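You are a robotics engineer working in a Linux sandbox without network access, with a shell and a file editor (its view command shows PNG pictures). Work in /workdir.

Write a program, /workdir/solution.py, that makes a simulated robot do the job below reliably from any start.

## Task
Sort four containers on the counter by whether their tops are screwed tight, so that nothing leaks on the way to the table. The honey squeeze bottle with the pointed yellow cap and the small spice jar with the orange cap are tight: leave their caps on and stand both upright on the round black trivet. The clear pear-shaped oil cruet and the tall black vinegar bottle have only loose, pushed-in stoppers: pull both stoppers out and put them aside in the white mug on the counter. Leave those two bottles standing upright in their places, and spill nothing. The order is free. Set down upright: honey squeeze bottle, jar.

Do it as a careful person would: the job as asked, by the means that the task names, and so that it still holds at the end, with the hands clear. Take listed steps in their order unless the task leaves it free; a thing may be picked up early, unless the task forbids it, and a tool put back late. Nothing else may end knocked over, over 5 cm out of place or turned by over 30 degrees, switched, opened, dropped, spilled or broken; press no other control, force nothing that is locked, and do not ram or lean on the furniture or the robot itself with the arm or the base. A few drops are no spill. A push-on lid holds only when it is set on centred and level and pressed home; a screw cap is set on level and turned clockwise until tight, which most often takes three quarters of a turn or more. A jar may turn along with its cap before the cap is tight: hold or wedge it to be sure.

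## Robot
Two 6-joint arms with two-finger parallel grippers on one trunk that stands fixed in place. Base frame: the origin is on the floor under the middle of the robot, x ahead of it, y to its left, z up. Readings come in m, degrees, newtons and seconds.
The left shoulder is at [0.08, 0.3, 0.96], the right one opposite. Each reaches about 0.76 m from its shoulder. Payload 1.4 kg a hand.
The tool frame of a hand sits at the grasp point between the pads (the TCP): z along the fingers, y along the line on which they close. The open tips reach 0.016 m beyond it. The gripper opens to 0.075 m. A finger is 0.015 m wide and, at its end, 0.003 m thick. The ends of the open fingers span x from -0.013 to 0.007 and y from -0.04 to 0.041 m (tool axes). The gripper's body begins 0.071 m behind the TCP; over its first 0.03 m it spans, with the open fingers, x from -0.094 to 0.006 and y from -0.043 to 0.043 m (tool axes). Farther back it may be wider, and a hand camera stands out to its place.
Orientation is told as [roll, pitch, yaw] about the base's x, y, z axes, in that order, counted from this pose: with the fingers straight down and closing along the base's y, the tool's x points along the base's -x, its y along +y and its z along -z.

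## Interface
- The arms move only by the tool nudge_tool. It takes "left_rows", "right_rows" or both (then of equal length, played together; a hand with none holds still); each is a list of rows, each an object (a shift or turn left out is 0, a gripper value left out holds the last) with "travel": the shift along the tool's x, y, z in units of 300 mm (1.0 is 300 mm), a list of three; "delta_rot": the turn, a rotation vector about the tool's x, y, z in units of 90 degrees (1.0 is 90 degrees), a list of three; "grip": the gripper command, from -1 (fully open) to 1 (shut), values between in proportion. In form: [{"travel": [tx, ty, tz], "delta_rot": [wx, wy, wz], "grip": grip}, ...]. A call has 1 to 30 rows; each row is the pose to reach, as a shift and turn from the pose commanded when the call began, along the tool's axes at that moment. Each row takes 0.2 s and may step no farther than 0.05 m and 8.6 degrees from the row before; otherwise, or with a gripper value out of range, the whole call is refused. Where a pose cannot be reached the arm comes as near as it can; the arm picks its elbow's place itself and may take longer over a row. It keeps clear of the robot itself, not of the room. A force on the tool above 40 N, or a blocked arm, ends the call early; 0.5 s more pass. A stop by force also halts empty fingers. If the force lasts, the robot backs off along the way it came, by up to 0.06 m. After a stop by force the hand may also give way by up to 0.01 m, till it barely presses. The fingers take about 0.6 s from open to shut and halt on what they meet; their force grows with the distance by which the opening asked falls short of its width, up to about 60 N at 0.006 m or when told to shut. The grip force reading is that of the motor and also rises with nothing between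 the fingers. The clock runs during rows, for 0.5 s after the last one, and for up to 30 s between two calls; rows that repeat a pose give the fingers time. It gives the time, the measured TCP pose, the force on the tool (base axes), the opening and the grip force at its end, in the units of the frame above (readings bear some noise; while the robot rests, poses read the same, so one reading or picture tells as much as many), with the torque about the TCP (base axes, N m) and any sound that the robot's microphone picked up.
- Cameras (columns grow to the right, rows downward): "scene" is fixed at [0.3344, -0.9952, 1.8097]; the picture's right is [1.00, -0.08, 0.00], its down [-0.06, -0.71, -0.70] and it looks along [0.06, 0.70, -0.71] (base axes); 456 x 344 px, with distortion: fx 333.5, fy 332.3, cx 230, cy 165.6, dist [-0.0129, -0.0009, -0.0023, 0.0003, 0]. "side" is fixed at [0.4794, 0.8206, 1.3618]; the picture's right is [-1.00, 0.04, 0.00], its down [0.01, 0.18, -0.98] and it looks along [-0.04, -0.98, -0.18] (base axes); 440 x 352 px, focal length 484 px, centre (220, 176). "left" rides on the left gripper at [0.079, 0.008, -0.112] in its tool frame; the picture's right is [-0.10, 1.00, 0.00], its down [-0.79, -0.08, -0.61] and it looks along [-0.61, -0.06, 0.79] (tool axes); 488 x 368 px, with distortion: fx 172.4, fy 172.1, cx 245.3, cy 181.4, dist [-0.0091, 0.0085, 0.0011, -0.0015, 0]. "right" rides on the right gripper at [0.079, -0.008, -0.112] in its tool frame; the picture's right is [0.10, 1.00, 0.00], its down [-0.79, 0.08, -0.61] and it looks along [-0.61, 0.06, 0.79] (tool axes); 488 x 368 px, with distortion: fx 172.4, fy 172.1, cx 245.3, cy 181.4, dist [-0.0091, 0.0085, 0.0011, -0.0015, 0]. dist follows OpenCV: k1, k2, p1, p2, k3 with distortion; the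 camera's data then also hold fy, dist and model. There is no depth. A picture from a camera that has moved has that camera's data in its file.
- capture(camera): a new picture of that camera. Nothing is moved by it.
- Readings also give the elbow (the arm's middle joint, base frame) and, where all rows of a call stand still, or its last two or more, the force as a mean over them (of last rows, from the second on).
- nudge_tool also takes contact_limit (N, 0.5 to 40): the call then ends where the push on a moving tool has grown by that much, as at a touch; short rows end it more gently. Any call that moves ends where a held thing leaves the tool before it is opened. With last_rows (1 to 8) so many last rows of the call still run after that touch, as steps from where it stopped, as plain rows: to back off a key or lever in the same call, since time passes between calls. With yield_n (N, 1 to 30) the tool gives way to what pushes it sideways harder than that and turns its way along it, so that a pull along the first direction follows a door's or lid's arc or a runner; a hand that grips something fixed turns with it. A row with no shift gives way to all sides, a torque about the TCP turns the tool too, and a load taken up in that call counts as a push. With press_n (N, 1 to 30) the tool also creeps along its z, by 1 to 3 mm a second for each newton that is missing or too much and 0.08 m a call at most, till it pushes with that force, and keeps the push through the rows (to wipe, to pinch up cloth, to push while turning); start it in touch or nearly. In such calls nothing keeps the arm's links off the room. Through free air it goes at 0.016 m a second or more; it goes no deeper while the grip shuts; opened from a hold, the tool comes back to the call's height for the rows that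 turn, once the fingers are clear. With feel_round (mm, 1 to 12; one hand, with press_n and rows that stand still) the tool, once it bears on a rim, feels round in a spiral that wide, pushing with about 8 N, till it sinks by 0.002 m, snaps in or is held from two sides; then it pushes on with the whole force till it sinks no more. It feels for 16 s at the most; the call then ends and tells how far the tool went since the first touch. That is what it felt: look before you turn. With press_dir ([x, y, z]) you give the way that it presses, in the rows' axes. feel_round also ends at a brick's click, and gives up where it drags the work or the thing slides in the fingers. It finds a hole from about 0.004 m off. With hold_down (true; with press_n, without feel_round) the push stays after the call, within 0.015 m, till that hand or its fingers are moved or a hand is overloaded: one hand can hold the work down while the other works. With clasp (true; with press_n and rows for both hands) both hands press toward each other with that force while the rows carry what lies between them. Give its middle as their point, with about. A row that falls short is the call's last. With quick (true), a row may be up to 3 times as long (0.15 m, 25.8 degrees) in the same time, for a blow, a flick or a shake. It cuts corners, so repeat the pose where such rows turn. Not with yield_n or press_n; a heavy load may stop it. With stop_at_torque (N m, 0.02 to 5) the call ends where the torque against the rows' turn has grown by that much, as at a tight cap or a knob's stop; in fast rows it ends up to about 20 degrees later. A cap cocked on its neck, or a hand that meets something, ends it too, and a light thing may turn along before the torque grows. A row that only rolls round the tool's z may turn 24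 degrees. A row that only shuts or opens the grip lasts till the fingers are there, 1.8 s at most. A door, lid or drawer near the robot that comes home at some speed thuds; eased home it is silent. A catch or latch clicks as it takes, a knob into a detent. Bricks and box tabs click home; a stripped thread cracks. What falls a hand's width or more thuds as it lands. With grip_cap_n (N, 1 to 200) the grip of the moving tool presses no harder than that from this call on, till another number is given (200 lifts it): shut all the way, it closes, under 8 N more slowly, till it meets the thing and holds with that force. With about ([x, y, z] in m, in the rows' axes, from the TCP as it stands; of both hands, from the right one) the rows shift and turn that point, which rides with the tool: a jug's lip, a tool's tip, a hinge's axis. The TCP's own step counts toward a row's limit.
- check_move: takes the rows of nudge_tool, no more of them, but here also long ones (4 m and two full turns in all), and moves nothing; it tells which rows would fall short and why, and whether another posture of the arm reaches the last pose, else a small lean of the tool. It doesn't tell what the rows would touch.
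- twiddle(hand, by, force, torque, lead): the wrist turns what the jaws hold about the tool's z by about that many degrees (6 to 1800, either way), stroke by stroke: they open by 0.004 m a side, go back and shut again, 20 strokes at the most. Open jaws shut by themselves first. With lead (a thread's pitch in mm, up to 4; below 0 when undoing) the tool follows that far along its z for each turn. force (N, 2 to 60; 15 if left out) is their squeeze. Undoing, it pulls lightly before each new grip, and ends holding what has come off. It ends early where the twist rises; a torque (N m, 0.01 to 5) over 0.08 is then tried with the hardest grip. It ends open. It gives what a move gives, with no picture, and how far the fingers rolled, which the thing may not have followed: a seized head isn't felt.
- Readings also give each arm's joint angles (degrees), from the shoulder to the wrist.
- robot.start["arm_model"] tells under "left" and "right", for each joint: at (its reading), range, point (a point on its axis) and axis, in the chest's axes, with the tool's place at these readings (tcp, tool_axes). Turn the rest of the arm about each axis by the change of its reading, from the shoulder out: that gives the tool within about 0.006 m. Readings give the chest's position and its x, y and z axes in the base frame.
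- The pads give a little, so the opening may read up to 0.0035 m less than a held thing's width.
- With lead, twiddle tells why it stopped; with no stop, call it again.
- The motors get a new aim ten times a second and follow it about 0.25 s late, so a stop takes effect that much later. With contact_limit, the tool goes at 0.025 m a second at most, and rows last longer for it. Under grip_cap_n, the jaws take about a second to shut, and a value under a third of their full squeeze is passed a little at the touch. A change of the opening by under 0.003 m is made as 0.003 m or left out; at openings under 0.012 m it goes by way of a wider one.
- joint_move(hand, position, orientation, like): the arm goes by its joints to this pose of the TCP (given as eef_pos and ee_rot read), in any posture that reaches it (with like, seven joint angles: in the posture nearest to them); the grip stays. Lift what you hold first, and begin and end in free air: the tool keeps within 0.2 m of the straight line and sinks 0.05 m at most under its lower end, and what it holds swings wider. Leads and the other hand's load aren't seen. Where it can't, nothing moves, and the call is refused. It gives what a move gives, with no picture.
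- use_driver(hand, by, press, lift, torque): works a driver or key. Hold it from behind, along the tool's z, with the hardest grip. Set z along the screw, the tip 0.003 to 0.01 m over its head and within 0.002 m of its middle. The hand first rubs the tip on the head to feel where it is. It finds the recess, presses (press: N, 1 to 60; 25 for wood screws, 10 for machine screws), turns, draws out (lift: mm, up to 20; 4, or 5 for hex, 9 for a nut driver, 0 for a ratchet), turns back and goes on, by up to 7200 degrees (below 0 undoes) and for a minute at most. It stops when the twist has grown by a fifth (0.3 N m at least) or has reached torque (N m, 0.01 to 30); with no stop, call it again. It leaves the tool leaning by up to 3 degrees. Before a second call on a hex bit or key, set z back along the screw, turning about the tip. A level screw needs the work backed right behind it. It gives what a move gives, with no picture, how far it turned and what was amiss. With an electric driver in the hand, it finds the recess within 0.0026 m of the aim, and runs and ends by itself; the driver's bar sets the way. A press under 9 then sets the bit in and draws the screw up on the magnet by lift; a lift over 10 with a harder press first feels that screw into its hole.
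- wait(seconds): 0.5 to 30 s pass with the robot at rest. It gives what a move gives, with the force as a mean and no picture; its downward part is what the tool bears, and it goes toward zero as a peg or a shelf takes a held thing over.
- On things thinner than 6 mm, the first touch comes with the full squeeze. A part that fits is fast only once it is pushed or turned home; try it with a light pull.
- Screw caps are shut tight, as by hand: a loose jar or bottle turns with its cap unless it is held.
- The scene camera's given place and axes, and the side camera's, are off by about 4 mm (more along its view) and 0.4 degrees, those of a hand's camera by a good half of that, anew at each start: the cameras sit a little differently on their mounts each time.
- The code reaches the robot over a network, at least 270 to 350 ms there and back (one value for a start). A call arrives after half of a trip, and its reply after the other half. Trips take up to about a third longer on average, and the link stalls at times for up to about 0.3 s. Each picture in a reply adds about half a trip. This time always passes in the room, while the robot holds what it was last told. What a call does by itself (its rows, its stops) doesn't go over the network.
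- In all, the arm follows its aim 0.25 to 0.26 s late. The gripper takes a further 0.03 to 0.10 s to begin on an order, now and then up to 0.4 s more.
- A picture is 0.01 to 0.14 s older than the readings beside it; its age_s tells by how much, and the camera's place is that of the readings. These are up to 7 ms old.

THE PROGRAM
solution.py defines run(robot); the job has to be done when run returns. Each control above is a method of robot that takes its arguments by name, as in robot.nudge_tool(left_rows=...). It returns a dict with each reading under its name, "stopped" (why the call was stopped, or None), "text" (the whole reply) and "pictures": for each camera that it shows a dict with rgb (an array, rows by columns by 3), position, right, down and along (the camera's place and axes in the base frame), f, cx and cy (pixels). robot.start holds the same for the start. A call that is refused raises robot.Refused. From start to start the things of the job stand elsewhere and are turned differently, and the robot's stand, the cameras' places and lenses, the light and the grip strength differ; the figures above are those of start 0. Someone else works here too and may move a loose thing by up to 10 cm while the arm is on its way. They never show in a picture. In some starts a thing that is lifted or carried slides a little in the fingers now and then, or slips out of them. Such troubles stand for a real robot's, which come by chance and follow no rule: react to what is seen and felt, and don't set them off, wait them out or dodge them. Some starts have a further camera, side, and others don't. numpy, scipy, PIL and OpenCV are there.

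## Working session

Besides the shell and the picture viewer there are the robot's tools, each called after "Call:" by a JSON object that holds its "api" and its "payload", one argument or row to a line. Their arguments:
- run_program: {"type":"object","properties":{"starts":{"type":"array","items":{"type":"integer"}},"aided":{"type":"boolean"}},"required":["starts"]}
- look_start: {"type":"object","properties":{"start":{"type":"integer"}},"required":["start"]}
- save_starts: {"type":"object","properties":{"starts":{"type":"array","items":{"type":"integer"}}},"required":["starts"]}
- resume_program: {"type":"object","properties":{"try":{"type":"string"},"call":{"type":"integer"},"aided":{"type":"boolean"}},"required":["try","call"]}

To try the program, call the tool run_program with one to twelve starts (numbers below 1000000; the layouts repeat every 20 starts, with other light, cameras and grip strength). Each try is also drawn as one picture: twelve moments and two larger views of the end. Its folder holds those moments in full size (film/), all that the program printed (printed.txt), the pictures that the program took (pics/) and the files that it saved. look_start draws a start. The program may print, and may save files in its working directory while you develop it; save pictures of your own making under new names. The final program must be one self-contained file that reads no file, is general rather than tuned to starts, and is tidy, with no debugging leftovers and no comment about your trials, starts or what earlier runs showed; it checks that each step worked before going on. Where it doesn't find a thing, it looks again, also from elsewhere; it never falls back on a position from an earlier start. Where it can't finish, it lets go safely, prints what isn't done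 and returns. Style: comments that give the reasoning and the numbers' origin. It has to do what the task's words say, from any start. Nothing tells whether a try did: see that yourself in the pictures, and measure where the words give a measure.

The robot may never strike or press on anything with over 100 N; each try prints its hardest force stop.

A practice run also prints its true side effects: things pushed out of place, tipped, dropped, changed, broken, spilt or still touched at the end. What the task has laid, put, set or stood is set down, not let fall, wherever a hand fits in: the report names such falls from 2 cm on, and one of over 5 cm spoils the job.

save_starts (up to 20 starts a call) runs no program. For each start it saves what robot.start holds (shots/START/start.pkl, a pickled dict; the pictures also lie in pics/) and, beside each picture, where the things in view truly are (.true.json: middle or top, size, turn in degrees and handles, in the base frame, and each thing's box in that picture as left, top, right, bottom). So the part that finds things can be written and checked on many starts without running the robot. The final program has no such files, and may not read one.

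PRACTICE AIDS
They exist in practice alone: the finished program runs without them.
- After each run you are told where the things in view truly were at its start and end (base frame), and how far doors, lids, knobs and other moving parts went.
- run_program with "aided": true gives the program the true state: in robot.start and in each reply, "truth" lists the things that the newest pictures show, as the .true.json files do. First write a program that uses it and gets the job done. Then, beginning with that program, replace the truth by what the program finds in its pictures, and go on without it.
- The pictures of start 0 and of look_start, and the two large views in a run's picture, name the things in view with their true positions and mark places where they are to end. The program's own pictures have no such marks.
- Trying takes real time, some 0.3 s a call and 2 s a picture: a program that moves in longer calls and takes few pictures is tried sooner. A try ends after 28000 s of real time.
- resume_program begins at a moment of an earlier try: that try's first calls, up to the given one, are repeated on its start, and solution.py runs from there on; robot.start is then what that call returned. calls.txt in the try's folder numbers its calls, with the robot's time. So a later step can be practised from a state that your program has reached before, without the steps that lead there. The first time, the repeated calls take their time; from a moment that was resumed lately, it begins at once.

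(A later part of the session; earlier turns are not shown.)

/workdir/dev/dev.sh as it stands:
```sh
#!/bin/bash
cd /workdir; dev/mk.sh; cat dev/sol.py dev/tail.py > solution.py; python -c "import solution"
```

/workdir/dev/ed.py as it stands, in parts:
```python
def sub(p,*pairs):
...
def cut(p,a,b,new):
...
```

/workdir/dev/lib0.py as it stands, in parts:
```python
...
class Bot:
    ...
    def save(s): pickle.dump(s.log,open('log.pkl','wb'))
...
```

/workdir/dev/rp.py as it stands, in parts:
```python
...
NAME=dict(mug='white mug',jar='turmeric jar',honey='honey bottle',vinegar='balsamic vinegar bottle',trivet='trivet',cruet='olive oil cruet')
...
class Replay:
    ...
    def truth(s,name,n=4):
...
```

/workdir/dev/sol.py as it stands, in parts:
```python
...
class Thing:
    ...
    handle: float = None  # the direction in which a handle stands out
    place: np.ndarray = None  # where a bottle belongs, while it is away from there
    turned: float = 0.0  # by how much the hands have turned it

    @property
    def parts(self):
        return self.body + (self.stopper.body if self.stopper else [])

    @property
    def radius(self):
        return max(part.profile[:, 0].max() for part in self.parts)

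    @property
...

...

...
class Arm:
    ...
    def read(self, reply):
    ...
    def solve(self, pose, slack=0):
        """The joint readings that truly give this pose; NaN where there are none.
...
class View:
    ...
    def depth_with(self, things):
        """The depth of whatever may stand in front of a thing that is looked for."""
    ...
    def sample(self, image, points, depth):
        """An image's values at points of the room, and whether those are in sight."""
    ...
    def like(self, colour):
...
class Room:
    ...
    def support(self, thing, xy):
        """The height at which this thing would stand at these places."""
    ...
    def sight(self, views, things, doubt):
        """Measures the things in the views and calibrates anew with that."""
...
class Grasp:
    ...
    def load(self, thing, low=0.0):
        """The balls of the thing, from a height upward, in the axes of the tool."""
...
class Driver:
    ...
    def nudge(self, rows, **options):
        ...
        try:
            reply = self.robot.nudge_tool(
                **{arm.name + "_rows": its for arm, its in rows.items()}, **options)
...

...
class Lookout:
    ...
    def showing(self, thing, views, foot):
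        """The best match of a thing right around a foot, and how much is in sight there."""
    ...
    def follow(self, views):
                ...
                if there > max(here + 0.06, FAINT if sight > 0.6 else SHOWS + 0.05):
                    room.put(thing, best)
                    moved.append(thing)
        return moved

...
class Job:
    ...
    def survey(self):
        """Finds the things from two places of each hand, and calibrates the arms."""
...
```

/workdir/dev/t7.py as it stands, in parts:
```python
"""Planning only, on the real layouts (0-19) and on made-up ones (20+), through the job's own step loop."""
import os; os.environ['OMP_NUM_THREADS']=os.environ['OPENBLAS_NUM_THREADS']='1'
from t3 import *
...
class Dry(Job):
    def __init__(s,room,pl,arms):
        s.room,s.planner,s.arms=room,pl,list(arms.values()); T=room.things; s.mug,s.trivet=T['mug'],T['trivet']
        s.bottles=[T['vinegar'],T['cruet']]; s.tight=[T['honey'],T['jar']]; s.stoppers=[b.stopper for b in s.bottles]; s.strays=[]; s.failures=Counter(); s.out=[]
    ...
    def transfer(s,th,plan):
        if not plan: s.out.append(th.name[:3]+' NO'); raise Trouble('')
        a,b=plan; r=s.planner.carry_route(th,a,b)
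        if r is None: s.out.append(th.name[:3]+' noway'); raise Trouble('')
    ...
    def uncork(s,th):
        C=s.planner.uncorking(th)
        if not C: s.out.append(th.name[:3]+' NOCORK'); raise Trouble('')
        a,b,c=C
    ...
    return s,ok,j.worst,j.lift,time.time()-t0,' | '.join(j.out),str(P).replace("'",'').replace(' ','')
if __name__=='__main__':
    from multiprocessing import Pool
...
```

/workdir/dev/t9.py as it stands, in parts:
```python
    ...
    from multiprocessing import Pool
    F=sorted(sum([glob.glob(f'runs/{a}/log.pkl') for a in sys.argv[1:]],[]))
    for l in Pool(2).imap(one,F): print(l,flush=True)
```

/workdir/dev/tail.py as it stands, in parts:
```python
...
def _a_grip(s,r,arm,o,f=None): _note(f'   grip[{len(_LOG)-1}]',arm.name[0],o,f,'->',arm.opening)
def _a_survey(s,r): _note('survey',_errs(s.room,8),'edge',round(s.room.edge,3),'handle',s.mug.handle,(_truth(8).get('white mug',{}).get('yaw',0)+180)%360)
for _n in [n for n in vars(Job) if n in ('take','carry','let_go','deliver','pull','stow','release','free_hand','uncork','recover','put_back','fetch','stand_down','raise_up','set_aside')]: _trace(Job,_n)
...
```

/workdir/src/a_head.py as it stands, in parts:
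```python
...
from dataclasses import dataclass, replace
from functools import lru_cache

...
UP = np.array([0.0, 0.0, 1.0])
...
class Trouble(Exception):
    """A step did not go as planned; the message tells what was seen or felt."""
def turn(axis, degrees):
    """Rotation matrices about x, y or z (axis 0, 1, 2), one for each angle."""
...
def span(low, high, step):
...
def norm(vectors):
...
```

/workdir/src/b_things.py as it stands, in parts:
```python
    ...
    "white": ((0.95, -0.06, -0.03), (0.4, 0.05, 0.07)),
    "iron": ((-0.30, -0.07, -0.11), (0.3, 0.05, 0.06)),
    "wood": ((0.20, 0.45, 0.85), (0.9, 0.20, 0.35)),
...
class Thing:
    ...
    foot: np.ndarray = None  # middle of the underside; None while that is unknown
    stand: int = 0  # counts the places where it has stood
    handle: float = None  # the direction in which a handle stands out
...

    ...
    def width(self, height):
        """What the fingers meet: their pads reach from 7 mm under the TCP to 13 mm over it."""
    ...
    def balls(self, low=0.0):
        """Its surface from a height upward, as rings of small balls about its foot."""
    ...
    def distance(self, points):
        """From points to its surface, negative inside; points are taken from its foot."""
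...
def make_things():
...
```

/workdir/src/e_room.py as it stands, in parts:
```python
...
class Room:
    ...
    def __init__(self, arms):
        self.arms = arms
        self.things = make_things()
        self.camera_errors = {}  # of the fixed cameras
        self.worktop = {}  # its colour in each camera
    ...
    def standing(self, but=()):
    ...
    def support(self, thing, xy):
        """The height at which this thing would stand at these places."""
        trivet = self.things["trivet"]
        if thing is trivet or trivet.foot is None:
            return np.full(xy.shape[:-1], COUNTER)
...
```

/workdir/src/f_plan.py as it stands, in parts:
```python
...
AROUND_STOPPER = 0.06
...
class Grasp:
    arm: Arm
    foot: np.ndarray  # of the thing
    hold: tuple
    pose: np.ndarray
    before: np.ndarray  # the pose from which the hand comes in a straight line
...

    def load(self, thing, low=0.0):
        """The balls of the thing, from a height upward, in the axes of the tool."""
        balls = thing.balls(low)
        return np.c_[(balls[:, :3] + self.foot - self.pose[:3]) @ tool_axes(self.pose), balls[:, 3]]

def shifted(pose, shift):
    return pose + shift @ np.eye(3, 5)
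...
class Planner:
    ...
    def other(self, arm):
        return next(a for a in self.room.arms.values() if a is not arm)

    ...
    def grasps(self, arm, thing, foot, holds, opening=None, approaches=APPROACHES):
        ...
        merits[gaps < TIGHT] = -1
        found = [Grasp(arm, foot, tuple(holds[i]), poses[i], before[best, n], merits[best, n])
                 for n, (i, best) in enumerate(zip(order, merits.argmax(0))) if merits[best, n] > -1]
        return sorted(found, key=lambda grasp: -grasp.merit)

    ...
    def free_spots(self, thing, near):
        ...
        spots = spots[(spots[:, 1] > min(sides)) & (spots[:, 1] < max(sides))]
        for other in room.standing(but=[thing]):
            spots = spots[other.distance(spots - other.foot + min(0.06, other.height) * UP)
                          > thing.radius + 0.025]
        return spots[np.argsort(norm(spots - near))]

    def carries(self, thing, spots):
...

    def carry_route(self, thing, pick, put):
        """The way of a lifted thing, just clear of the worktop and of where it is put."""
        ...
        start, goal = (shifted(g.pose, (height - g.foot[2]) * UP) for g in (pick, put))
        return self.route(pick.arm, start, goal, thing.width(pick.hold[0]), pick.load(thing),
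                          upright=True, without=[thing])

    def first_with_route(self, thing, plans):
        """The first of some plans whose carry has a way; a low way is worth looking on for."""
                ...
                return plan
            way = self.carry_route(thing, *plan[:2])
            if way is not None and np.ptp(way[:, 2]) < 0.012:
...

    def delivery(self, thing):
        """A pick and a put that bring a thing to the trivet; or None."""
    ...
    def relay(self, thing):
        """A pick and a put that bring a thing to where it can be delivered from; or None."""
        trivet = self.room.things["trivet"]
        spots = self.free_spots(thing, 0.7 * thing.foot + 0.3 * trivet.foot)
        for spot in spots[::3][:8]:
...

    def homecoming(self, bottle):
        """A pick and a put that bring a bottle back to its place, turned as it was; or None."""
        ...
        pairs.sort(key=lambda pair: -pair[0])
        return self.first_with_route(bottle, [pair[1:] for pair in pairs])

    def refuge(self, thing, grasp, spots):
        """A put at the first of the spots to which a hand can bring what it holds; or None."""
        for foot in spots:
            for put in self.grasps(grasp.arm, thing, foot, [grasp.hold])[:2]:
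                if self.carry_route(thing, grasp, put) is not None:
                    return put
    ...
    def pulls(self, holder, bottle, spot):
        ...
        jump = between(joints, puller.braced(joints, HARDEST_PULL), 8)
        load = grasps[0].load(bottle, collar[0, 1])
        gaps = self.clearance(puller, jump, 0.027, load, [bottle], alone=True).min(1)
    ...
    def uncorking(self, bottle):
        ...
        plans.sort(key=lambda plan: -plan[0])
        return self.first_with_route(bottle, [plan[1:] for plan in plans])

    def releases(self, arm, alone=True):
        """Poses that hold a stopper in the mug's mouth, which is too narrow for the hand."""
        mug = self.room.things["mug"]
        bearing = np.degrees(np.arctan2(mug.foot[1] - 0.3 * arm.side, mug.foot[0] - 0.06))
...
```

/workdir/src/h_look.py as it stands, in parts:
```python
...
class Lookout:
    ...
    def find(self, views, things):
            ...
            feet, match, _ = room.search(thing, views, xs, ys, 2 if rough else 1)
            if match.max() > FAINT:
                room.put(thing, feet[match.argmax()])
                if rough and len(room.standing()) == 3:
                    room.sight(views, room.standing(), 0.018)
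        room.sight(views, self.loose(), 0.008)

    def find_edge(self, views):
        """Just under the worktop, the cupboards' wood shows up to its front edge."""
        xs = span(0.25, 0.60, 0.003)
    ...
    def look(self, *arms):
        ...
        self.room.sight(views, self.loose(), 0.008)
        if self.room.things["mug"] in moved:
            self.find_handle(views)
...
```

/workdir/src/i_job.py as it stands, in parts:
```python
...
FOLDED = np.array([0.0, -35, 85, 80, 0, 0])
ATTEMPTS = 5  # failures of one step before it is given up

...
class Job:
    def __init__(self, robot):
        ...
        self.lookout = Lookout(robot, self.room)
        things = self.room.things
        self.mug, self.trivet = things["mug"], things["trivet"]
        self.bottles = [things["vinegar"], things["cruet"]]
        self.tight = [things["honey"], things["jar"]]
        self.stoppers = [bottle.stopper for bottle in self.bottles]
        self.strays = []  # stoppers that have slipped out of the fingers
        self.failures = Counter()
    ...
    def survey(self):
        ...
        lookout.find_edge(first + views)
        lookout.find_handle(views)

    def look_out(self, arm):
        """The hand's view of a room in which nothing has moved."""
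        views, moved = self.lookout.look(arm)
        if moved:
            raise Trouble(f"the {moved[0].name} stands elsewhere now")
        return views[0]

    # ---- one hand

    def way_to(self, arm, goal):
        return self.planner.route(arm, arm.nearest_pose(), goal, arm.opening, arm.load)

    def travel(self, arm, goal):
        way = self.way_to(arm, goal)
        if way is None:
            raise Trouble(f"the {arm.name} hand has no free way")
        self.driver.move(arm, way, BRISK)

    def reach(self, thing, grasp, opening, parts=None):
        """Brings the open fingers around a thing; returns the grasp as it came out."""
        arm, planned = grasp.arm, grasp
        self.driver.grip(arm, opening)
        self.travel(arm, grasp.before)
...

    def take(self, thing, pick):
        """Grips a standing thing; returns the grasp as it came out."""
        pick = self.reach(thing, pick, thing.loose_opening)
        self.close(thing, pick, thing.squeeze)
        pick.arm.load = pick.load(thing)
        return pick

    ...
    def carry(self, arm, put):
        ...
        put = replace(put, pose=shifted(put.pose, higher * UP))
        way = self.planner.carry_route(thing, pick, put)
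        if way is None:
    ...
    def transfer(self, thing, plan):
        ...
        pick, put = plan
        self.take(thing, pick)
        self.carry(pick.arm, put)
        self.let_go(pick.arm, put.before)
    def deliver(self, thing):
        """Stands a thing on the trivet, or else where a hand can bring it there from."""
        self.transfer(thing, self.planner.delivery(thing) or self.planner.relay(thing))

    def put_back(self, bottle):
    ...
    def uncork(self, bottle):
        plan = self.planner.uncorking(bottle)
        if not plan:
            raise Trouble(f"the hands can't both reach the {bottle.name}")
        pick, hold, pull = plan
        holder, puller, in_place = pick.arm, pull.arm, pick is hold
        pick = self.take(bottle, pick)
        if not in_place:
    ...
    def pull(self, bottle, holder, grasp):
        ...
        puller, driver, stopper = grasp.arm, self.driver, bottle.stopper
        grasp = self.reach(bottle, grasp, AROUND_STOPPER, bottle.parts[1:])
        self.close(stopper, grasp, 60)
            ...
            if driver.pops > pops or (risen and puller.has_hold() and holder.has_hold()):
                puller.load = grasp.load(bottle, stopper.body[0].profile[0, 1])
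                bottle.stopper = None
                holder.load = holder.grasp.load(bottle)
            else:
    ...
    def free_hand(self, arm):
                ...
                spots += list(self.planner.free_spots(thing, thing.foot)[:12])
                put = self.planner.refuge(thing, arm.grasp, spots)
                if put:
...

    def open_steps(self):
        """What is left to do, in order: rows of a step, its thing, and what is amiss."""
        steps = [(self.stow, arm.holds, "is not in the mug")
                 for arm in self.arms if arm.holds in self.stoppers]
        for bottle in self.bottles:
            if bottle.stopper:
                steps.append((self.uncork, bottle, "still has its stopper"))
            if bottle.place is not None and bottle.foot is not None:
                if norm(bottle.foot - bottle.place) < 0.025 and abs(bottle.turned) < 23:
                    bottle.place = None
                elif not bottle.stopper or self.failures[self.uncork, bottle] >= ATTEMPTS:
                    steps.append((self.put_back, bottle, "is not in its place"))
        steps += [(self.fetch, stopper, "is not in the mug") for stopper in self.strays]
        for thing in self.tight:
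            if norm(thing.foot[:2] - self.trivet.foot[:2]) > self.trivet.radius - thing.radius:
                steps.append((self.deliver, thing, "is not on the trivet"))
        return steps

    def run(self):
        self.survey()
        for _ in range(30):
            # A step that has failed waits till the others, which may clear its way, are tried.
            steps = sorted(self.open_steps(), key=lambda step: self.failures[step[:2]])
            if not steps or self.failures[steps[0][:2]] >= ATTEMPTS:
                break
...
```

```bash
cd /workdir; python - <<'E'
import pickle,glob,numpy as np,cv2
from PIL import Image
rows=[]
for f in ('016_start19','016_start15'):
    L=pickle.load(open(f'runs/{f}/log.pkl','rb')); out=[]
    for k,kw,r in L[-4:]:
        for c,p in r['pictures'].items():
            T=[t for t in r['truth'] if 'stopper' in t['name']]; print(f,c,[(t['name'][:5],t['centre'],t.get('tilt'),t.get('yaw')) for t in T])
            P=np.array([0.569,0.186,0.94]) if f[-1]=='9' else np.array([0.58,0.0,0.96])
            x=(P-p['position'])@np.array([p['right'],p['down'],p['along']]).T; u,v=int(p['f']*x[0]/x[2]+p['cx']),int(p['f']*x[1]/x[2]+p['cy'])
            im=np.pad(p['rgb'],((80,80),(80,80),(0,0)))[v+20:v+140,u+20:u+140]; im=im[::-1,::-1] if c in('left','right') else im
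            out.append(cv2.resize((255*(im/255.)**.7).astype(np.uint8),(360,360),interpolation=cv2.INTER_CUBIC))
    rows.append(np.hstack(out))
Image.fromarray(np.vstack(rows)).save('dev/z.png')
E
```

```text
016_start19 left [('olive', [0.569, 0.186, 0.938], 107, 132.0)]
016_start19 right [('olive', [0.569, 0.186, 0.938], 107, 132.0)]Traceback (most recent call last):
  File "<stdin>", line 12, in <module>
cv2.error: OpenCV(4.12.0) /io/opencv/modules/imgproc/src/resize.cpp:4208: error: (-215:Assertion failed) !ssize.empty() in function 'resize'
```

View /workdir/dev/z.png

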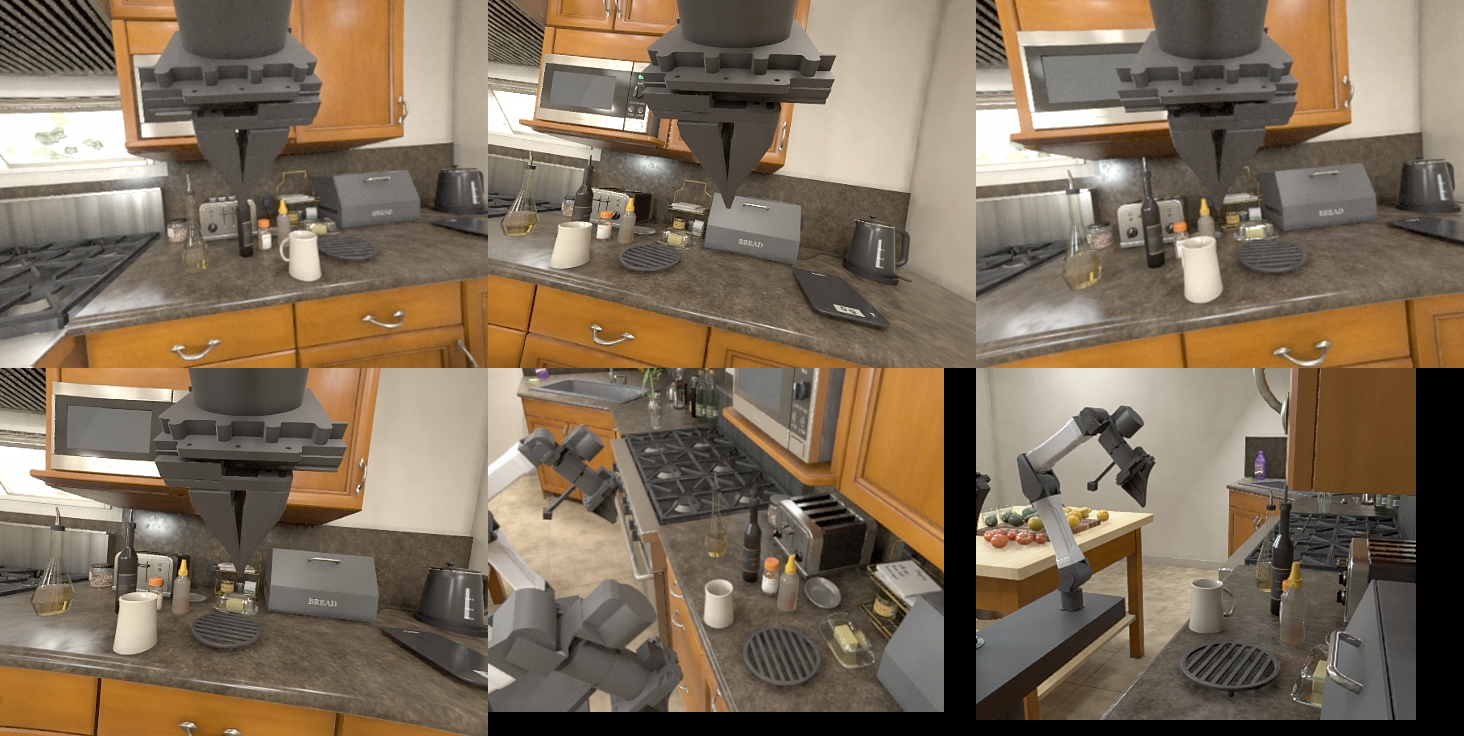

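```bash
cd /workdir; python - <<'E'
import pickle,glob,numpy as np,cv2
from PIL import Image
rows=[]
for f in ('016_start19','016_start15'):
    L=pickle.load(open(f'runs/{f}/log.pkl','rb')); out=[]
    for k,kw,r in L[-4:]:
        for c,p in r['pictures'].items():
            T=[t for t in r['truth'] if 'stopper' in t['name']]; print(f,c,[(t['name'][:5],t['centre'],t.get('tilt'),t.get('yaw')) for t in T])
            if c=='right': continue
            P=np.array([0.569,0.186,0.94]) if f[-1]=='9' else np.array([0.58,0.0,0.96])
            x=(P-p['position'])@np.array([p['right'],p['down'],p['along']]).T; u,v=int(np.clip(p['f']*x[0]/x[2]+p['cx'],0,400)),int(np.clip(p['f']*x[1]/x[2]+p['cy'],0,340))
            im=np.pad(p['rgb'],((80,80),(80,80),(0,0)))[v+20:v+140,u+20:u+140]; im=im[::-1,::-1] if c in('left','right') else im
            out.append(cv2.resize((255*(im/255.)**.7).astype(np.uint8),(360,360),interpolation=cv2.INTER_CUBIC))
    rows.append(np.hstack(out))
Image.fromarray(np.vstack(rows)).save('dev/z2.png')
E
```

```text
016_start19 left [('olive', [0.569, 0.186, 0.938], 107, 132.0)]
016_start19 right [('olive', [0.569, 0.186, 0.938], 107, 132.0)]
016_start19 scene [('olive', [0.569, 0.186, 0.938], 107, 132.0)]
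016_start19 side [('olive', [0.569, 0.186, 0.938], 107, 132.0)]
016_start15 left [('olive', [0.62, 0.138, 1.184], 0, 110.0)]
016_start15 right [('olive', [0.62, 0.138, 1.184], 0, 110.0)]
016_start15 scene [('olive', [0.62, 0.138, 1.184], 0, 110.0)]
016_start15 side [('olive', [0.62, 0.138, 1.184], 0, 110.0)]
```

View /workdir/dev/z2.png

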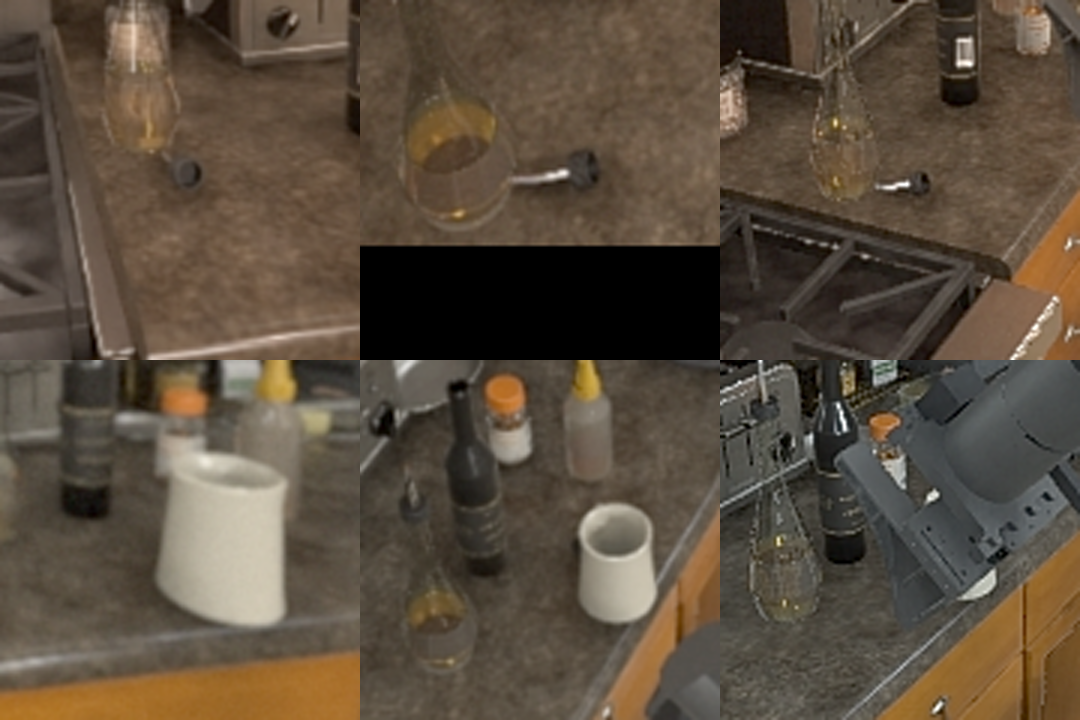

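```bash
cd /workdir; cat > /tmp/e3.py <<'E'
import sys; sys.path.insert(0,'dev')
from ed import *
P='src/f_plan.py'
sub(P,
'''    arm: Arm
    foot: np.ndarray  # of the thing
''','''    arm: Arm
    thing: Thing
    foot: np.ndarray  # of the thing
''',
'''    def load(self, thing, low=0.0):''','''    def load(self, low=0.0):''',
'balls = thing.balls(low)','balls = self.thing.balls(low)',
'''        found = [Grasp(arm, foot, tuple(holds[i]), poses[i], before[best, n], merits[best, n])
                 for n, (i, best) in enumerate(zip(order, merits.argmax(0))) if merits[best, n] > -1]
''','''        found = [Grasp(arm, thing, foot, tuple(holds[i]), poses[i], before[k, n], merits[k, n])
                 for n, (i, k) in enumerate(zip(order, merits.argmax(0))) if merits[k, n] > -1]
''',
'''        for other in room.standing(but=[thing]):
            spots = spots[other.distance(spots - other.foot + min(0.06, other.height) * UP)
                          > thing.radius + 0.025]
''','''        for other in room.standing(but=[thing]):
            for foot in [other.foot] + ([] if other.place is None else [other.place]):
                spots = spots[other.distance(spots - foot + min(0.06, other.height) * UP)
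                              > thing.radius + 0.025]
''',
'''    def carry_route(self, thing, pick, put):''','''    def carry_route(self, pick, put):''',
'''        return self.route(pick.arm, start, goal, thing.width(pick.hold[0]), pick.load(thing),
                          upright=True, without=[thing])

    def first_with_route(self, thing, plans):''','''        for _ in range(4):  # a stretched arm has to draw back a little as it lifts
            if np.isnan(pick.arm.solve(start)).any():
                start = shifted(start, -0.005 * turn(2, start[3])[:, 0])
        return self.route(pick.arm, start, goal, pick.thing.width(pick.hold[0]), pick.load(),
                          upright=True, without=[pick.thing])

    def first_with_route(self, plans):''',
'way = self.carry_route(thing, *plan[:2])','way = self.carry_route(*plan[:2])',
'self.first_with_route(bottle, [pair[1:] for pair in pairs])','self.first_with_route([pair[1:] for pair in pairs])',
'self.first_with_route(bottle, [plan[1:] for plan in plans])','self.first_with_route([plan[1:] for plan in plans])',
'grasps[0].load(bottle, collar[0, 1])','grasps[0].load(collar[0, 1])',
'''    def refuge(self, thing, grasp, spots):''','''    def refuge(self, grasp, spots):''',
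'''self.grasps(grasp.arm, thing, foot, [grasp.hold])[:2]:
                if self.carry_route(thing, grasp, put)''','''self.grasps(grasp.arm, grasp.thing, foot, [grasp.hold])[:2]:
                if self.carry_route(grasp, put)''',
'''def shifted(pose, shift):''','''def worth(plan):
    return min(grasp.merit for grasp in plan) if plan else -1.0


def shifted(pose, shift):''')
cut(P,'    def delivery(self, thing):','    def homecoming','''    def detour(self, thing, near, helps):
        """A pick and a put that bring a thing to a free spot where that helps; or None."""
        spots = self.free_spots(thing, near)
        for spot in np.vstack([spots[:24:3], spots[24::8][:6]]):
            plan = self.first_with_route(self.carries(thing, [(spot, 0)]))
            with self.room.supposing(thing, spot):
                if plan and helps():
                    return plan
        return None

    def clearing(self, thing, helps):
        """A pick and a put that take a bottle out of a thing's way, if that helps; or None."""
        for bottle in sorted(self.room.bottles, key=lambda b: norm(b.foot - thing.foot)):
            with self.room.supposing(bottle, None):
                in_the_way = bottle is not thing and helps()
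            plan = in_the_way and self.detour(bottle, bottle.foot, helps)
            if plan:
                return plan
        return None

    def delivery(self, thing):
        """A pick and a put that bring a thing to the trivet; or None."""
        return self.first_with_route(self.carries(thing, self.trivet_spots(thing)))

    def advance(self, thing):
        """A delivery, or else a move to a spot from where there is a good one; or None."""
        near = 0.7 * thing.foot + 0.3 * self.room.trivet.foot
        return self.delivery(thing) or self.detour(
            thing, near, lambda: worth(self.delivery(thing)) > 0.008)

''')
s=open(P).read().replace('''        trivet = self.room.things["trivet"]\n''','        trivet = self.room.trivet\n').replace('''mug = self.room.things["mug"]''','mug = self.room.mug'); open(P,'w').write(s)
sub('src/e_room.py',
'''        self.things = make_things()
''','''        self.things = things = make_things()
        self.mug, self.trivet = things["mug"], things["trivet"]
        self.bottles = [things["vinegar"], things["cruet"]]
        self.tight = [things["honey"], things["jar"]]
''',
'''        trivet = self.things["trivet"]\n''','        trivet = self.trivet\n')
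sub('src/b_things.py',
'''    "iron": (''','''    "worktop": ((0.0, 0.0, 0.0), (0.35, 0.05, 0.06)),
    "iron": (''',
'''    stand: int = 0''','''    seen: bool = False  # whether it still showed there when it was last in full sight
    stand: int = 0''')
sub('src/h_look.py',
'''            if match.max() > FAINT:
                room.put(thing, feet[match.argmax()])
''','''            if match.max() > FAINT:
                likely = match > 0.7 * match.max()
                feet, match = feet[likely], match[likely]
                if thing is room.trivet:
                    match *= self.slatted(views, feet)
                room.put(thing, feet[match.argmax()])
                thing.seen = True
''',
'''    def find_edge(self, views):''','''    def slatted(self, views, feet):
        """How much these places look like a grate with bare worktop all around it.

        By outline and colour alone, a black scale or a burner would pass for the trivet.
        """
        trivet = self.room.trivet
        ring = turn(2, span(0, 340, 20))[..., 0]
        on = np.vstack([0.03 * ring, 0.06 * ring]) + trivet.height * UP
        beside = (trivet.radius + 0.025) * ring
        sums = np.zeros((2, 2, len(feet)))
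        for view in views:
            depth, grey = view.depth_with(self.room.standing(but=[trivet])), view.colour[..., 0]
            contrast = np.sqrt(abs(cv2.blur(grey ** 2, (7, 7)) - cv2.blur(grey, (7, 7)) ** 2))
            slats = np.minimum(contrast / 0.15, 1)  # their shadows give a contrast of about 0.15
            for total, image, points in zip(sums, (slats, view.like("worktop")), (on, beside)):
                values, seen = view.sample(image, feet[:, None] + points, depth)
                total += (values * seen).mean(1), seen.mean(1)
        return (sums[:, 0] / (sums[:, 1] + 0.3)).prod(0)

    def find_edge(self, views):''',
'mug = self.room.things["mug"]','mug = self.room.mug',
'if self.room.things["mug"] in moved','if self.room.mug in moved')
J='src/i_job.py'
sub(J,
'''        things = self.room.things
        self.mug, self.trivet = things["mug"], things["trivet"]
        self.bottles = [things["vinegar"], things["cruet"]]
        self.tight = [things["honey"], things["jar"]]
        self.stoppers = [bottle.stopper for bottle in self.bottles]
''','''        self.stoppers = [bottle.stopper for bottle in self.room.bottles]
''')
s=open(J).read()
for k in ('mug','trivet','bottles','tight'): s=s.replace('self.'+k,'self.room.'+k)
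open(J,'w').write(s)
sub(J,
'''    def reach(self, thing, grasp, opening, parts=None):
        """Brings the open fingers around a thing; returns the grasp as it came out."""
        arm, planned = grasp.arm, grasp
''','''    def reach(self, grasp, opening, parts=None):
        """Brings the open fingers around a thing; returns the grasp as it came out."""
        arm, thing, planned = grasp.arm, grasp.thing, grasp
''',
'''    def take(self, thing, pick):''','''    def take(self, pick):''',
'''        pick = self.reach(thing, pick, thing.loose_opening)
        self.close(thing, pick, thing.squeeze)
        pick.arm.load = pick.load(thing)
''','''        pick = self.reach(pick, pick.thing.loose_opening)
        self.close(pick.thing, pick, pick.thing.squeeze)
        pick.arm.load = pick.load()
''',
'self.planner.carry_route(thing, pick, put)','self.planner.carry_route(pick, put)',
'''        self.take(thing, pick)
''','''        self.take(pick)
''',
'''        """Stands a thing on the trivet, or else where a hand can bring it there from."""
        self.transfer(thing, self.planner.delivery(thing) or self.planner.relay(thing))
''','''        """Stands a thing on the trivet, or makes the next move toward that."""
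        planner = self.planner
        plan = planner.advance(thing)
        if worth(plan) < 0:  # a grip that is both tight and awkward: make room for a better one
            plan = planner.clearing(
                thing, lambda: worth(planner.advance(thing)) > worth(plan) + 0.012) or plan
        self.transfer(thing, plan)
''',
'''        plan = self.planner.uncorking(bottle)
        if not plan:
            raise Trouble(f"the hands can't both reach the {bottle.name}")
''','''        """Puts a bottle's stopper into the mug, or makes the next move toward that."""
        planner = self.planner
        uncorking = partial(planner.uncorking, bottle)
        plan = uncorking()
        if not plan:
            return self.transfer(bottle, planner.detour(bottle, bottle.foot, uncorking)
                                 or planner.clearing(bottle, uncorking))
''',
'pick = self.take(bottle, pick)','pick = self.take(pick)',
'self.reach(bottle, grasp, AROUND_STOPPER','self.reach(grasp, AROUND_STOPPER',
'grasp.load(bottle, stopper.body','grasp.load(stopper.body',
'holder.grasp.load(bottle)','holder.grasp.load()',
'self.planner.refuge(thing, arm.grasp, spots)','self.planner.refuge(arm.grasp, spots)')
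cut(J,'    def open_steps(self):','    def run(self):','''    def open_steps(self):
        """What is left to do, in order: rows of a step, its thing, and what is amiss."""
        room = self.room
        steps = [(self.seek, thing, "is not in sight")
                 for thing in room.things.values() if not thing.seen]
        if len(room.standing()) < len(room.things):  # an arm might run into what wasn't found
            return steps
        steps += [(self.stow, arm.holds, "is not in the mug")
                  for arm in self.arms if arm.holds in self.stoppers]
        steps += [(self.fetch, stopper, "is not in the mug") for stopper in self.strays]
        steps += [(self.uncork, bottle, "still has its stopper")
                  for bottle in room.bottles if bottle.stopper]
        steps += [(self.deliver, thing, "is not on the trivet") for thing in room.tight
                  if norm((thing.foot - room.trivet.foot)[:2]) > room.trivet.radius - thing.radius]
        for bottle in room.bottles:
            # Half of the 5 cm and three quarters of the 30 degrees that are allowed.
            if bottle.place is None or (norm(bottle.foot - bottle.place) < 0.025
                                        and abs(bottle.turned) < 23):
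                bottle.place = None
            else:
                steps.append((self.put_back, bottle, "is not in its place"))
        return steps

''')
sub(J,
'''        lookout.find_handle(views)

''','''        lookout.find_handle(views)

    def seek(self, thing):
        """Looks for a thing again, each time from other places."""
        lookout, views = self.lookout, []
        outlook = OUTLOOKS[self.failures[self.seek, thing] % len(OUTLOOKS)]
        for arm in self.planner.free_arms():
            self.travel(arm, outlook * [1, arm.side, 1, arm.side, 1])
            views.append(lookout.view(arm.name))
            self.travel(arm, home(arm))
            views.append(lookout.view(arm.name))
        views += [lookout.view(camera) for camera in lookout.fixed]
        lookout.find(views, [thing])
        lookout.find_handle(views)
        if not thing.seen:
            raise Trouble("no camera shows it")

''',
'''ATTEMPTS = 5''','''# Further poses to look from, for the left hand; all are short of the worktop's edge.
OUTLOOKS = np.array([(0.31, 0.44, 1.17, -15, 42), (0.33, 0.13, 1.26, 0, 52),
                     (0.33, 0.22, 1.08, 0, 25)])
ATTEMPTS = 5''')
sub('src/h_look.py',
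'''        mug = self.room.mug
''','''        mug = self.room.mug
        if mug.foot is None:
            return
''')
sub('src/a_head.py','import lru_cache','import lru_cache, partial')
sub('dev/tail.py','s.mug.handle','s.room.mug.handle')
sub('dev/t7.py',"s.mug,s.trivet=T['mug'],T['trivet']","[setattr(t,'seen',True) for t in T.values()]",
"        a,b=plan; r=s.planner.carry_route(th,a,b)","        a,b=plan; th=a.thing; r=s.planner.carry_route(a,b)",
"            r=s.planner.carry_route(th,a,b)","            r=s.planner.carry_route(a,b)",
"if not C: s.out.append(th.name[:3]+' NOCORK'); raise Trouble('')","if not C: return Job.uncork(s,th)")
E
python /tmp/e3.py && dev/dev.sh && timeout 570 python dev/t7.py "[9,11,13,17,18,101,112,125,129,136,156,161,165,173,181,185,187,194,215,223,234,236,239,244,246]" v | cut -c1-330
```

```text
9 ok 7s cvin l h140/6 y-8 p0 m21>m24 2/0 | coil l h115/6 y4 p0 m25>m24 3/0 | hon r h126/6 y41 p5 m16>m17 2/0 | spi l h97/6 y19 p5 m1>m12 3/0 
11 ok 3s coil l h115/6 y6 p0 m25>m24 2/0 | hon r h126/6 y21 p0 m16>m17 2/0 | spi r h97/6 y35 p5 m-5>m16 2/0 
13 ok 18s cvin l h140/6 y52 p0 m15>m24 7/59 | coil l h115/6 y9 p0 m25>m25 8/0 | hon r h70/6 y35 p22 m21>m21 2/0 | ~spi l h58/6 y30 p38 m9>m20 2/0 | spi r h58/6 y33 p22 m19>m20 3/0 
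17 ok 17s coil l h115/6 y-2 p0 m25>m25 5/0 | hon r h126/6 y-12 p0 m4>m17 6/0 | ~spi l h97/-1 y-14 p5 m-8>m3 2/0 | spi r h97/6 y3 p10 m15>m12 6/0 
18 ok 4s coil l h115/6 y8 p0 m25>m24 2/0 | hon r h70/6 y35 p22 m21>m21 2/0 | spi r h97/-1 y60 p15 m-12>m11 2/0 
101 ok 23s cvin l h140/6 y-14 p0 m21>m24 2/0 | coil l h115/6 y4 p0 m25>m24 2/0 | hon r h70/6 y12 p22 m21>m21 2/0 | ~vin l h140/6 y-14 p12 m21>m21 2/0 | ~spi l h97/-1 y-12 p5 m-5>m3 2/0 | spi r h90/6 y-4 p10 m12>m16 5/0 | ~vin l h140/6 y-13 p12 m21>m21 2/0 
112 ok 31s coil l h115/6 y4 p0 m25>m24 2/0 | hon r h86/6 y22 p15 m18>m19 2/0 | ~vin l h140/6 y-23 p6 m21>m21 2/0 | ~vin l h140/6 y-13 p6 m21>m21 2/0 | ~spi l h97/-1 y-44 p10 m10>m-6 6/0 | spi r h97/6 y15 p15 m16>m16 2/0 | ~vin l h140/6 y-11 p6 m21>m21 2/0 
125 ok 3s coil l h115/6 y-7 p0 m25>m24 2/0 | hon r h126/6 y23 p0 m16>m17 2/0 | spi r h97/-7 y38 p5 m-12>m6 2/0 
129 ok 31s coil l h115/6 y-55 p0 m9>m11 7/0 | hon r h126/6 y18 p0 m17>m17 2/0 | ~vin l h140/6 y-15 p12 m21>m20 4/0 | ~spi l h97/-1 y-36 p5 m-6>m2 7/110 | spi r h58/6 y16 p30 m20>m20 2/0 | ~vin l h140/6 y10 p12 m20>m21 4/0 
136 ok 9s hon r h70/6 y60 p22 m17>m21 2/0 | ~vin l h140/6 y-43 p0 m21>m21 2/0 | spi r h58/6 y81 p22 m17>m20 3/0 
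156 ok 14s cvin l h140/6 y-4 p0 m21>m23 3/0 | coil l h115/6 y27 p0 m25>m25 4/0 | hon r h70/6 y18 p22 m21>m21 2/0 | ~vin l h140/6 y-4 p0 m21>m21 2/0 | spi l h58/6 y-17 p22 m7>m19 7/0 | ~vin l h140/6 y0 p12 m21>m21 2/0 
161 FAIL 42s coil l h115/6 y4 p0 m25>m24 3/0 | hon l h126/6 y-5 p10 m15>m17 5/34 | spi NO | spi NO {mug:[0.54,0.01],jar:[0.68,0.17],hon:[0.67,0.08],vin:[0.6,0.2],tri:[0.55,-0.24],cru:[0.59,0.33]}
165 ok 9s coil l h115/6 y-7 p0 m25>m24 2/0 | hon r h70/6 y-1 p22 m21>m21 2/0 | ~vin l h140/6 y-33 p6 m21>m21 2/0 | spi r h97/6 y79 p5 m2>m16 2/0 | ~vin l h140/6 y-31 p0 m21>m21 2/0 
173 ok 4s cvin l h140/6 y-8 p0 m21>m24 2/0 | coil l h115/6 y19 p0 m25>m24 2/0 | hon r h70/6 y26 p22 m21>m21 2/0 | spi r h97/-7 y43 p5 m-12>m6 2/0 
181 ok 15s cvin l h140/6 y-9 p0 m21>m24 2/0 | coil l h115/6 y10 p0 m25>m24 6/0 | hon r h86/6 y36 p15 m18>m19 2/0 | ~vin l h140/6 y-9 p12 m21>m21 2/0 | spi l h90/6 y-61 p10 m10>m15 7/0 | ~vin l h140/6 y-11 p0 m21>m21 2/0 
185 ok 84s ~vin l h140/-7 y-19 p12 m10>m11 6/0 | ~oil l h115/6 y27 p6 m25>m24 5/1 | hon r h86/6 y35 p15 m19>m19 2/0 | ~vin l h140/6 y-26 p12 m5>m19 7/0 | spi l h97/6 y-20 p5 m2>m13 8/0 | ~vin l h140/6 y-47 p12 m19>m20 2/0 | ~oil l h115/6 y-11 p6 m25>m25 6/0 
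187 ok 12s coil l h115/6 y5 p0 m25>m24 2/0 | hon r h70/6 y14 p22 m21>m21 2/0 | ~vin l h140/6 y-22 p6 m21>m21 2/0 | ~spi l h97/6 y8 p10 m-3>m-2 4/0 | spi r h97/6 y52 p15 m13>m16 2/0 | ~vin l h140/6 y-18 p0 m21>m21 2/0 
194 FAIL 5s coil l h115/6 y-16 p0 m25>m24 3/0 | hon r h126/6 y22 p0 m15>m17 2/0 | spi NO | spi NO {mug:[0.6,-0.09],jar:[0.75,-0.02],hon:[0.76,-0.12],vin:[0.66,0.11],tri:[0.58,-0.37],cru:[0.69,0.21]}
215 ok 16s ~oil l h115/6 y-9 p12 m25>m8 8/0 | cvin l h140/6 y-14 p0 m21>m24 8/0 | hon r h70/6 y10 p22 m21>m21 2/0 | spi r h97/6 y22 p5 m3>m16 2/0 | ~oil l h115/6 y22 p12 m8>m25 8/1 
223 ok 7s hon r h70/6 y9 p22 m21>m21 2/0 | ~vin r h140/6 y39 p0 m21>m21 2/0 | spi r h97/6 y16 p15 m0>m16 4/0 
234 ok 24s ~vin l h140/6 y-8 p0 m21>m21 2/0 | coil l h115/6 y-10 p0 m24>m24 5/0 | hon r h126/6 y37 p0 m15>m17 2/0 | ~vin l h140/6 y-6 p0 m21>m21 2/0 | ~spi l h97/6 y5 p38 m13>m15 2/0 | spi l h58/6 y-15 p22 m15>m19 5/0 | ~vin l h140/6 y-3 p12 m21>m21 2/0 
236 ok 18s coil l h115/6 y14 p0 m25>m24 7/0 | hon r h70/6 y27 p22 m21>m21 2/0 | ~vin l h140/6 y-6 p0 m21>m21 2/0 | ~vin l h140/6 y-3 p0 m21>m21 2/0 | ~spi l h97/6 y21 p30 m10>m7 2/0 | spi r h90/6 y77 p10 m12>m16 2/0 | ~vin l h140/6 y-3 p12 m21>m21 2/0 
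239 ok 8s hon r h86/6 y26 p30 m16>m19 2/0 | ~vin l h140/6 y-51 p0 m21>m21 2/0 | spi r h58/6 y80 p30 m5>m20 5/0 
244 ok 23s hon r h86/6 y23 p30 m17>m19 2/0 | ~vin l h140/6 y-33 p6 m21>m21 2/0 | ~vin l h140/6 y-34 p6 m21>m21 2/0 | spi r h58/6 y31 p30 m15>m20 8/3 | ~vin l h140/6 y-32 p0 m21>m21 2/0 
246 ok 13s coil l h115/6 y3 p0 m25>m24 2/0 | hon r h126/6 y23 p5 m17>m17 2/0 | ~vin l h140/6 y-12 p12 m21>m20 2/0 | spi l h97/6 y-34 p10 m13>m15 5/0 | ~vin l h140/6 y25 p12 m20>m21 2/0 
ok 23 / 25 marginal [9, 11, 17, 18, 101, 112, 125, 129, 165, 173, 185, 187, 223] high [(13, 75), (129, 125), (161, 82)] time [13.699 31.131 84.237]
```

```bash
cd /workdir; cat > /tmp/e4.py <<'E'
import sys; sys.path.insert(0,'dev')
from ed import *
sub('src/f_plan.py',
'''        near = 0.7 * thing.foot + 0.3 * self.room.trivet.foot
        return self.delivery(thing) or self.detour(
            thing, near, lambda: worth(self.delivery(thing)) > 0.008)
''','''        plan = self.delivery(thing)
        if worth(plan) > 0:
            return plan
        relay = self.detour(thing, 0.7 * thing.foot + 0.3 * self.room.trivet.foot,
                            lambda: worth(self.delivery(thing)) > 0.008)
        return relay if worth(relay) > worth(plan) + 0.005 else plan
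''',
'A delivery, or else a move to a spot from where there is a good one','A delivery, or a move to a spot from where there is a better one')
sub('src/b_things.py',
'''    place: np.ndarray = None  # where a bottle belongs, while it is away from there
''','''    place: np.ndarray = None  # where a bottle belongs, once a hand has carried it
''',
'''    @property
    def loose_opening(self):''','''    @property
    def away(self):
        """Whether it has to be put back; this keeps well within 5 cm and 30 degrees."""
        return self.place is not None and (
            norm(self.foot - self.place) > 0.018 or abs(self.turned) > 23)

    @property
    def loose_opening(self):''')
cut('src/i_job.py','''        for bottle in room.bottles:
            # Half of''','''        return steps

    def run''','''        steps += [(self.put_back, bottle, "is not in its place")
                  for bottle in room.bottles if bottle.away]
''')
sub('src/h_look.py',
'''                    room.put(thing, best)
''','''                    if not thing.away:  # it belongs where someone else has put it
                        thing.place = None
                    room.put(thing, best)
''')
E
python /tmp/e4.py && dev/dev.sh && timeout 270 python dev/t7.py "[9,11,17,18]" v | cut -c1-330
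cat > dev/t10.py <<'E'
"""How well things show in the looks between steps."""
import os; os.environ['OMP_NUM_THREADS']=os.environ['OPENBLAS_NUM_THREADS']='1'
import sys,glob; sys.path.insert(0,'dev')
from rp import *
import sol as S
from sol import *
def one(f):
    R=Replay(f); j=S.Job(R); j.survey(); room=j.room; L=R.L; out={k:[] for k in room.things}; pops=0
    for i in range(R.i+1,len(L)):
        k,kw,r=L[i]
        if k=='nudge_tool':
            for a in j.arms: a.read(r)
            if 'pop' in r['text']: room.bottles[min(pops,1)].stopper=None; pops+=1
        if [l[1].get('camera') for l in L[i-3:i+1]]==['left','right','scene','side']:
            V=[j.lookout.view(c,p) for l in L[i-3:i+1] for c,p in l[2]['pictures'].items()]; R.i=i
            for n,th in room.things.items():
                t=R.truth(NAME[n])
                if t and norm(np.array(t['centre'][:2])-th.foot[:2])>0.025: room.put(th,np.r_[t['centre'][:2],room.support(th,np.array(t['centre'][:2]))])
            room.sight(V,room.standing(),0.008)
            for n,th in room.things.items(): out[n].append(j.lookout.showing(th,V,th.foot)+j.lookout.showing(th,V[:3],th.foot))
    return f[5:16]+' '+' '.join(f"{n[:3]} {np.min(np.array(v)[:,0]):.2f},{np.min(np.array(v)[:,2]):.2f}/{np.min(np.array(v)[:,3]):.1f}" for n,v in out.items())
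if __name__=='__main__':
    from multiprocessing import Pool
    F=sorted(sum([glob.glob(f'runs/{a}/log.pkl') for a in sys.argv[1:]],[]))
    for l in Pool(2).imap(one,F): print(l,flush=True)
E
timeout 300 python dev/t10.py '017_*' '016_start1[0146]' '016_start9' '015_*'
```

```text
9 ok 7s cvin l h140/6 y-8 p0 m21>m24 2/0 | coil l h115/6 y4 p0 m25>m24 3/0 | hon r h126/6 y41 p5 m16>m17 2/0 | spi l h97/6 y19 p5 m1>m12 3/0 
11 ok 7s coil l h115/6 y6 p0 m25>m24 2/0 | hon r h126/6 y21 p0 m16>m17 2/0 | spi r h97/6 y35 p5 m-5>m16 2/0 
17 ok 17s coil l h115/6 y-2 p0 m25>m25 5/0 | hon r h126/6 y-12 p0 m4>m17 6/0 | ~spi l h97/-1 y-14 p5 m-8>m3 2/0 | spi r h97/6 y3 p10 m15>m12 6/0 
18 ok 9s coil l h115/6 y8 p0 m25>m24 2/0 | hon r h70/6 y35 p22 m21>m21 2/0 | ~spi r h97/6 y60 p15 m-7>m15 3/0 | spi r h58/6 y51 p30 m19>m20 3/0 
ok 4 / 4 marginal [9, 11, 17, 18] high [] time [ 8.14  14.383 16.694]
015_start7/ mug 0.57,0.59/2.0 jar 0.49,0.45/1.9 hon 0.44,0.43/1.6 vin 0.49,0.48/2.0 tri 0.31,0.32/1.8 cru 0.28,0.28/1.8
015_start8/ mug 0.51,0.49/2.0 jar 0.52,0.48/2.0 hon 0.44,0.44/1.7 vin 0.37,0.37/1.8 tri 0.31,0.31/2.0 cru 0.23,0.22/1.7
016_start10 mug 0.54,0.58/2.5 jar 0.51,0.50/2.0 hon 0.44,0.45/1.8 vin 0.45,0.43/2.9 tri 0.27,0.28/1.8 cru 0.27,0.28/2.7
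016_start11 mug 0.53,0.55/3.0 jar 0.46,0.45/2.6 hon 0.41,0.39/2.6 vin 0.44,0.41/2.6 tri 0.28,0.29/2.3 cru 0.21,0.22/3.0
016_start14 mug 0.64,0.64/3.0 jar 0.50,0.50/1.8 hon 0.45,0.46/2.1 vin 0.52,0.47/2.6 tri 0.31,0.31/1.9 cru 0.33,0.30/2.8
016_start16 mug 0.49,0.50/2.0 jar 0.43,0.40/1.7 hon 0.41,0.38/1.3 vin 0.43,0.40/2.0 tri 0.31,0.30/2.0 cru 0.29,0.27/2.0
016_start9/ mug 0.52,0.56/2.6 jar 0.46,0.48/2.0 hon 0.44,0.45/1.7 vin 0.38,0.37/2.8 tri 0.31,0.29/1.7 cru 0.29,0.29/3.0
017_start13 mug 0.42,0.42/2.0 jar 0.46,0.46/1.6 hon 0.41,0.38/2.0 vin 0.38,0.35/1.8 tri 0.31,0.31/1.9 cru 0.20,0.18/1.3
017_start15 mug 0.58,0.57/3.0 jar 0.49,0.51/1.8 hon 0.45,0.45/2.2 vin 0.32,0.31/2.9 tri 0.29,0.29/2.2 cru 0.24,0.21/2.3
017_start17 mug 0.43,0.52/2.0 jar 0.45,0.46/1.6 hon 0.37,0.35/1.2 vin 0.42,0.39/2.0 tri 0.27,0.29/2.0 cru 0.28,0.26/1.6
017_start19 mug 0.53,0.53/2.0 jar 0.51,0.51/2.0 hon 0.44,0.45/1.8 vin 0.41,0.43/2.1 tri 0.30,0.28/1.8 cru 0.32,0.29/1.3
017_start20 mug 0.57,0.56/2.0 jar 0.54,0.50/2.0 hon 0.47,0.42/1.8 vin 0.47,0.40/2.5 tri 0.28,0.28/1.8 cru 0.32,0.32/2.6
017_start21 mug 0.45,0.47/1.4 jar 0.47,0.42/1.8 hon 0.40,0.38/1.8 vin 0.46,0.40/1.9 tri 0.28,0.29/2.0 cru 0.27,0.20/0.6
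017_start22 mug 0.49,0.56/2.0 jar 0.48,0.47/1.9 hon 0.37,0.37/1.5 vin 0.40,0.36/2.0 tri 0.32,0.31/1.9 cru 0.24,0.23/0.6
017_start23 mug 0.50,0.50/1.7 jar -0.01,-0.01/1.7 hon 0.37,0.44/2.0 vin 0.48,0.45/2.0 tri 0.32,0.30/1.7 cru 0.24,0.23/3.0
```

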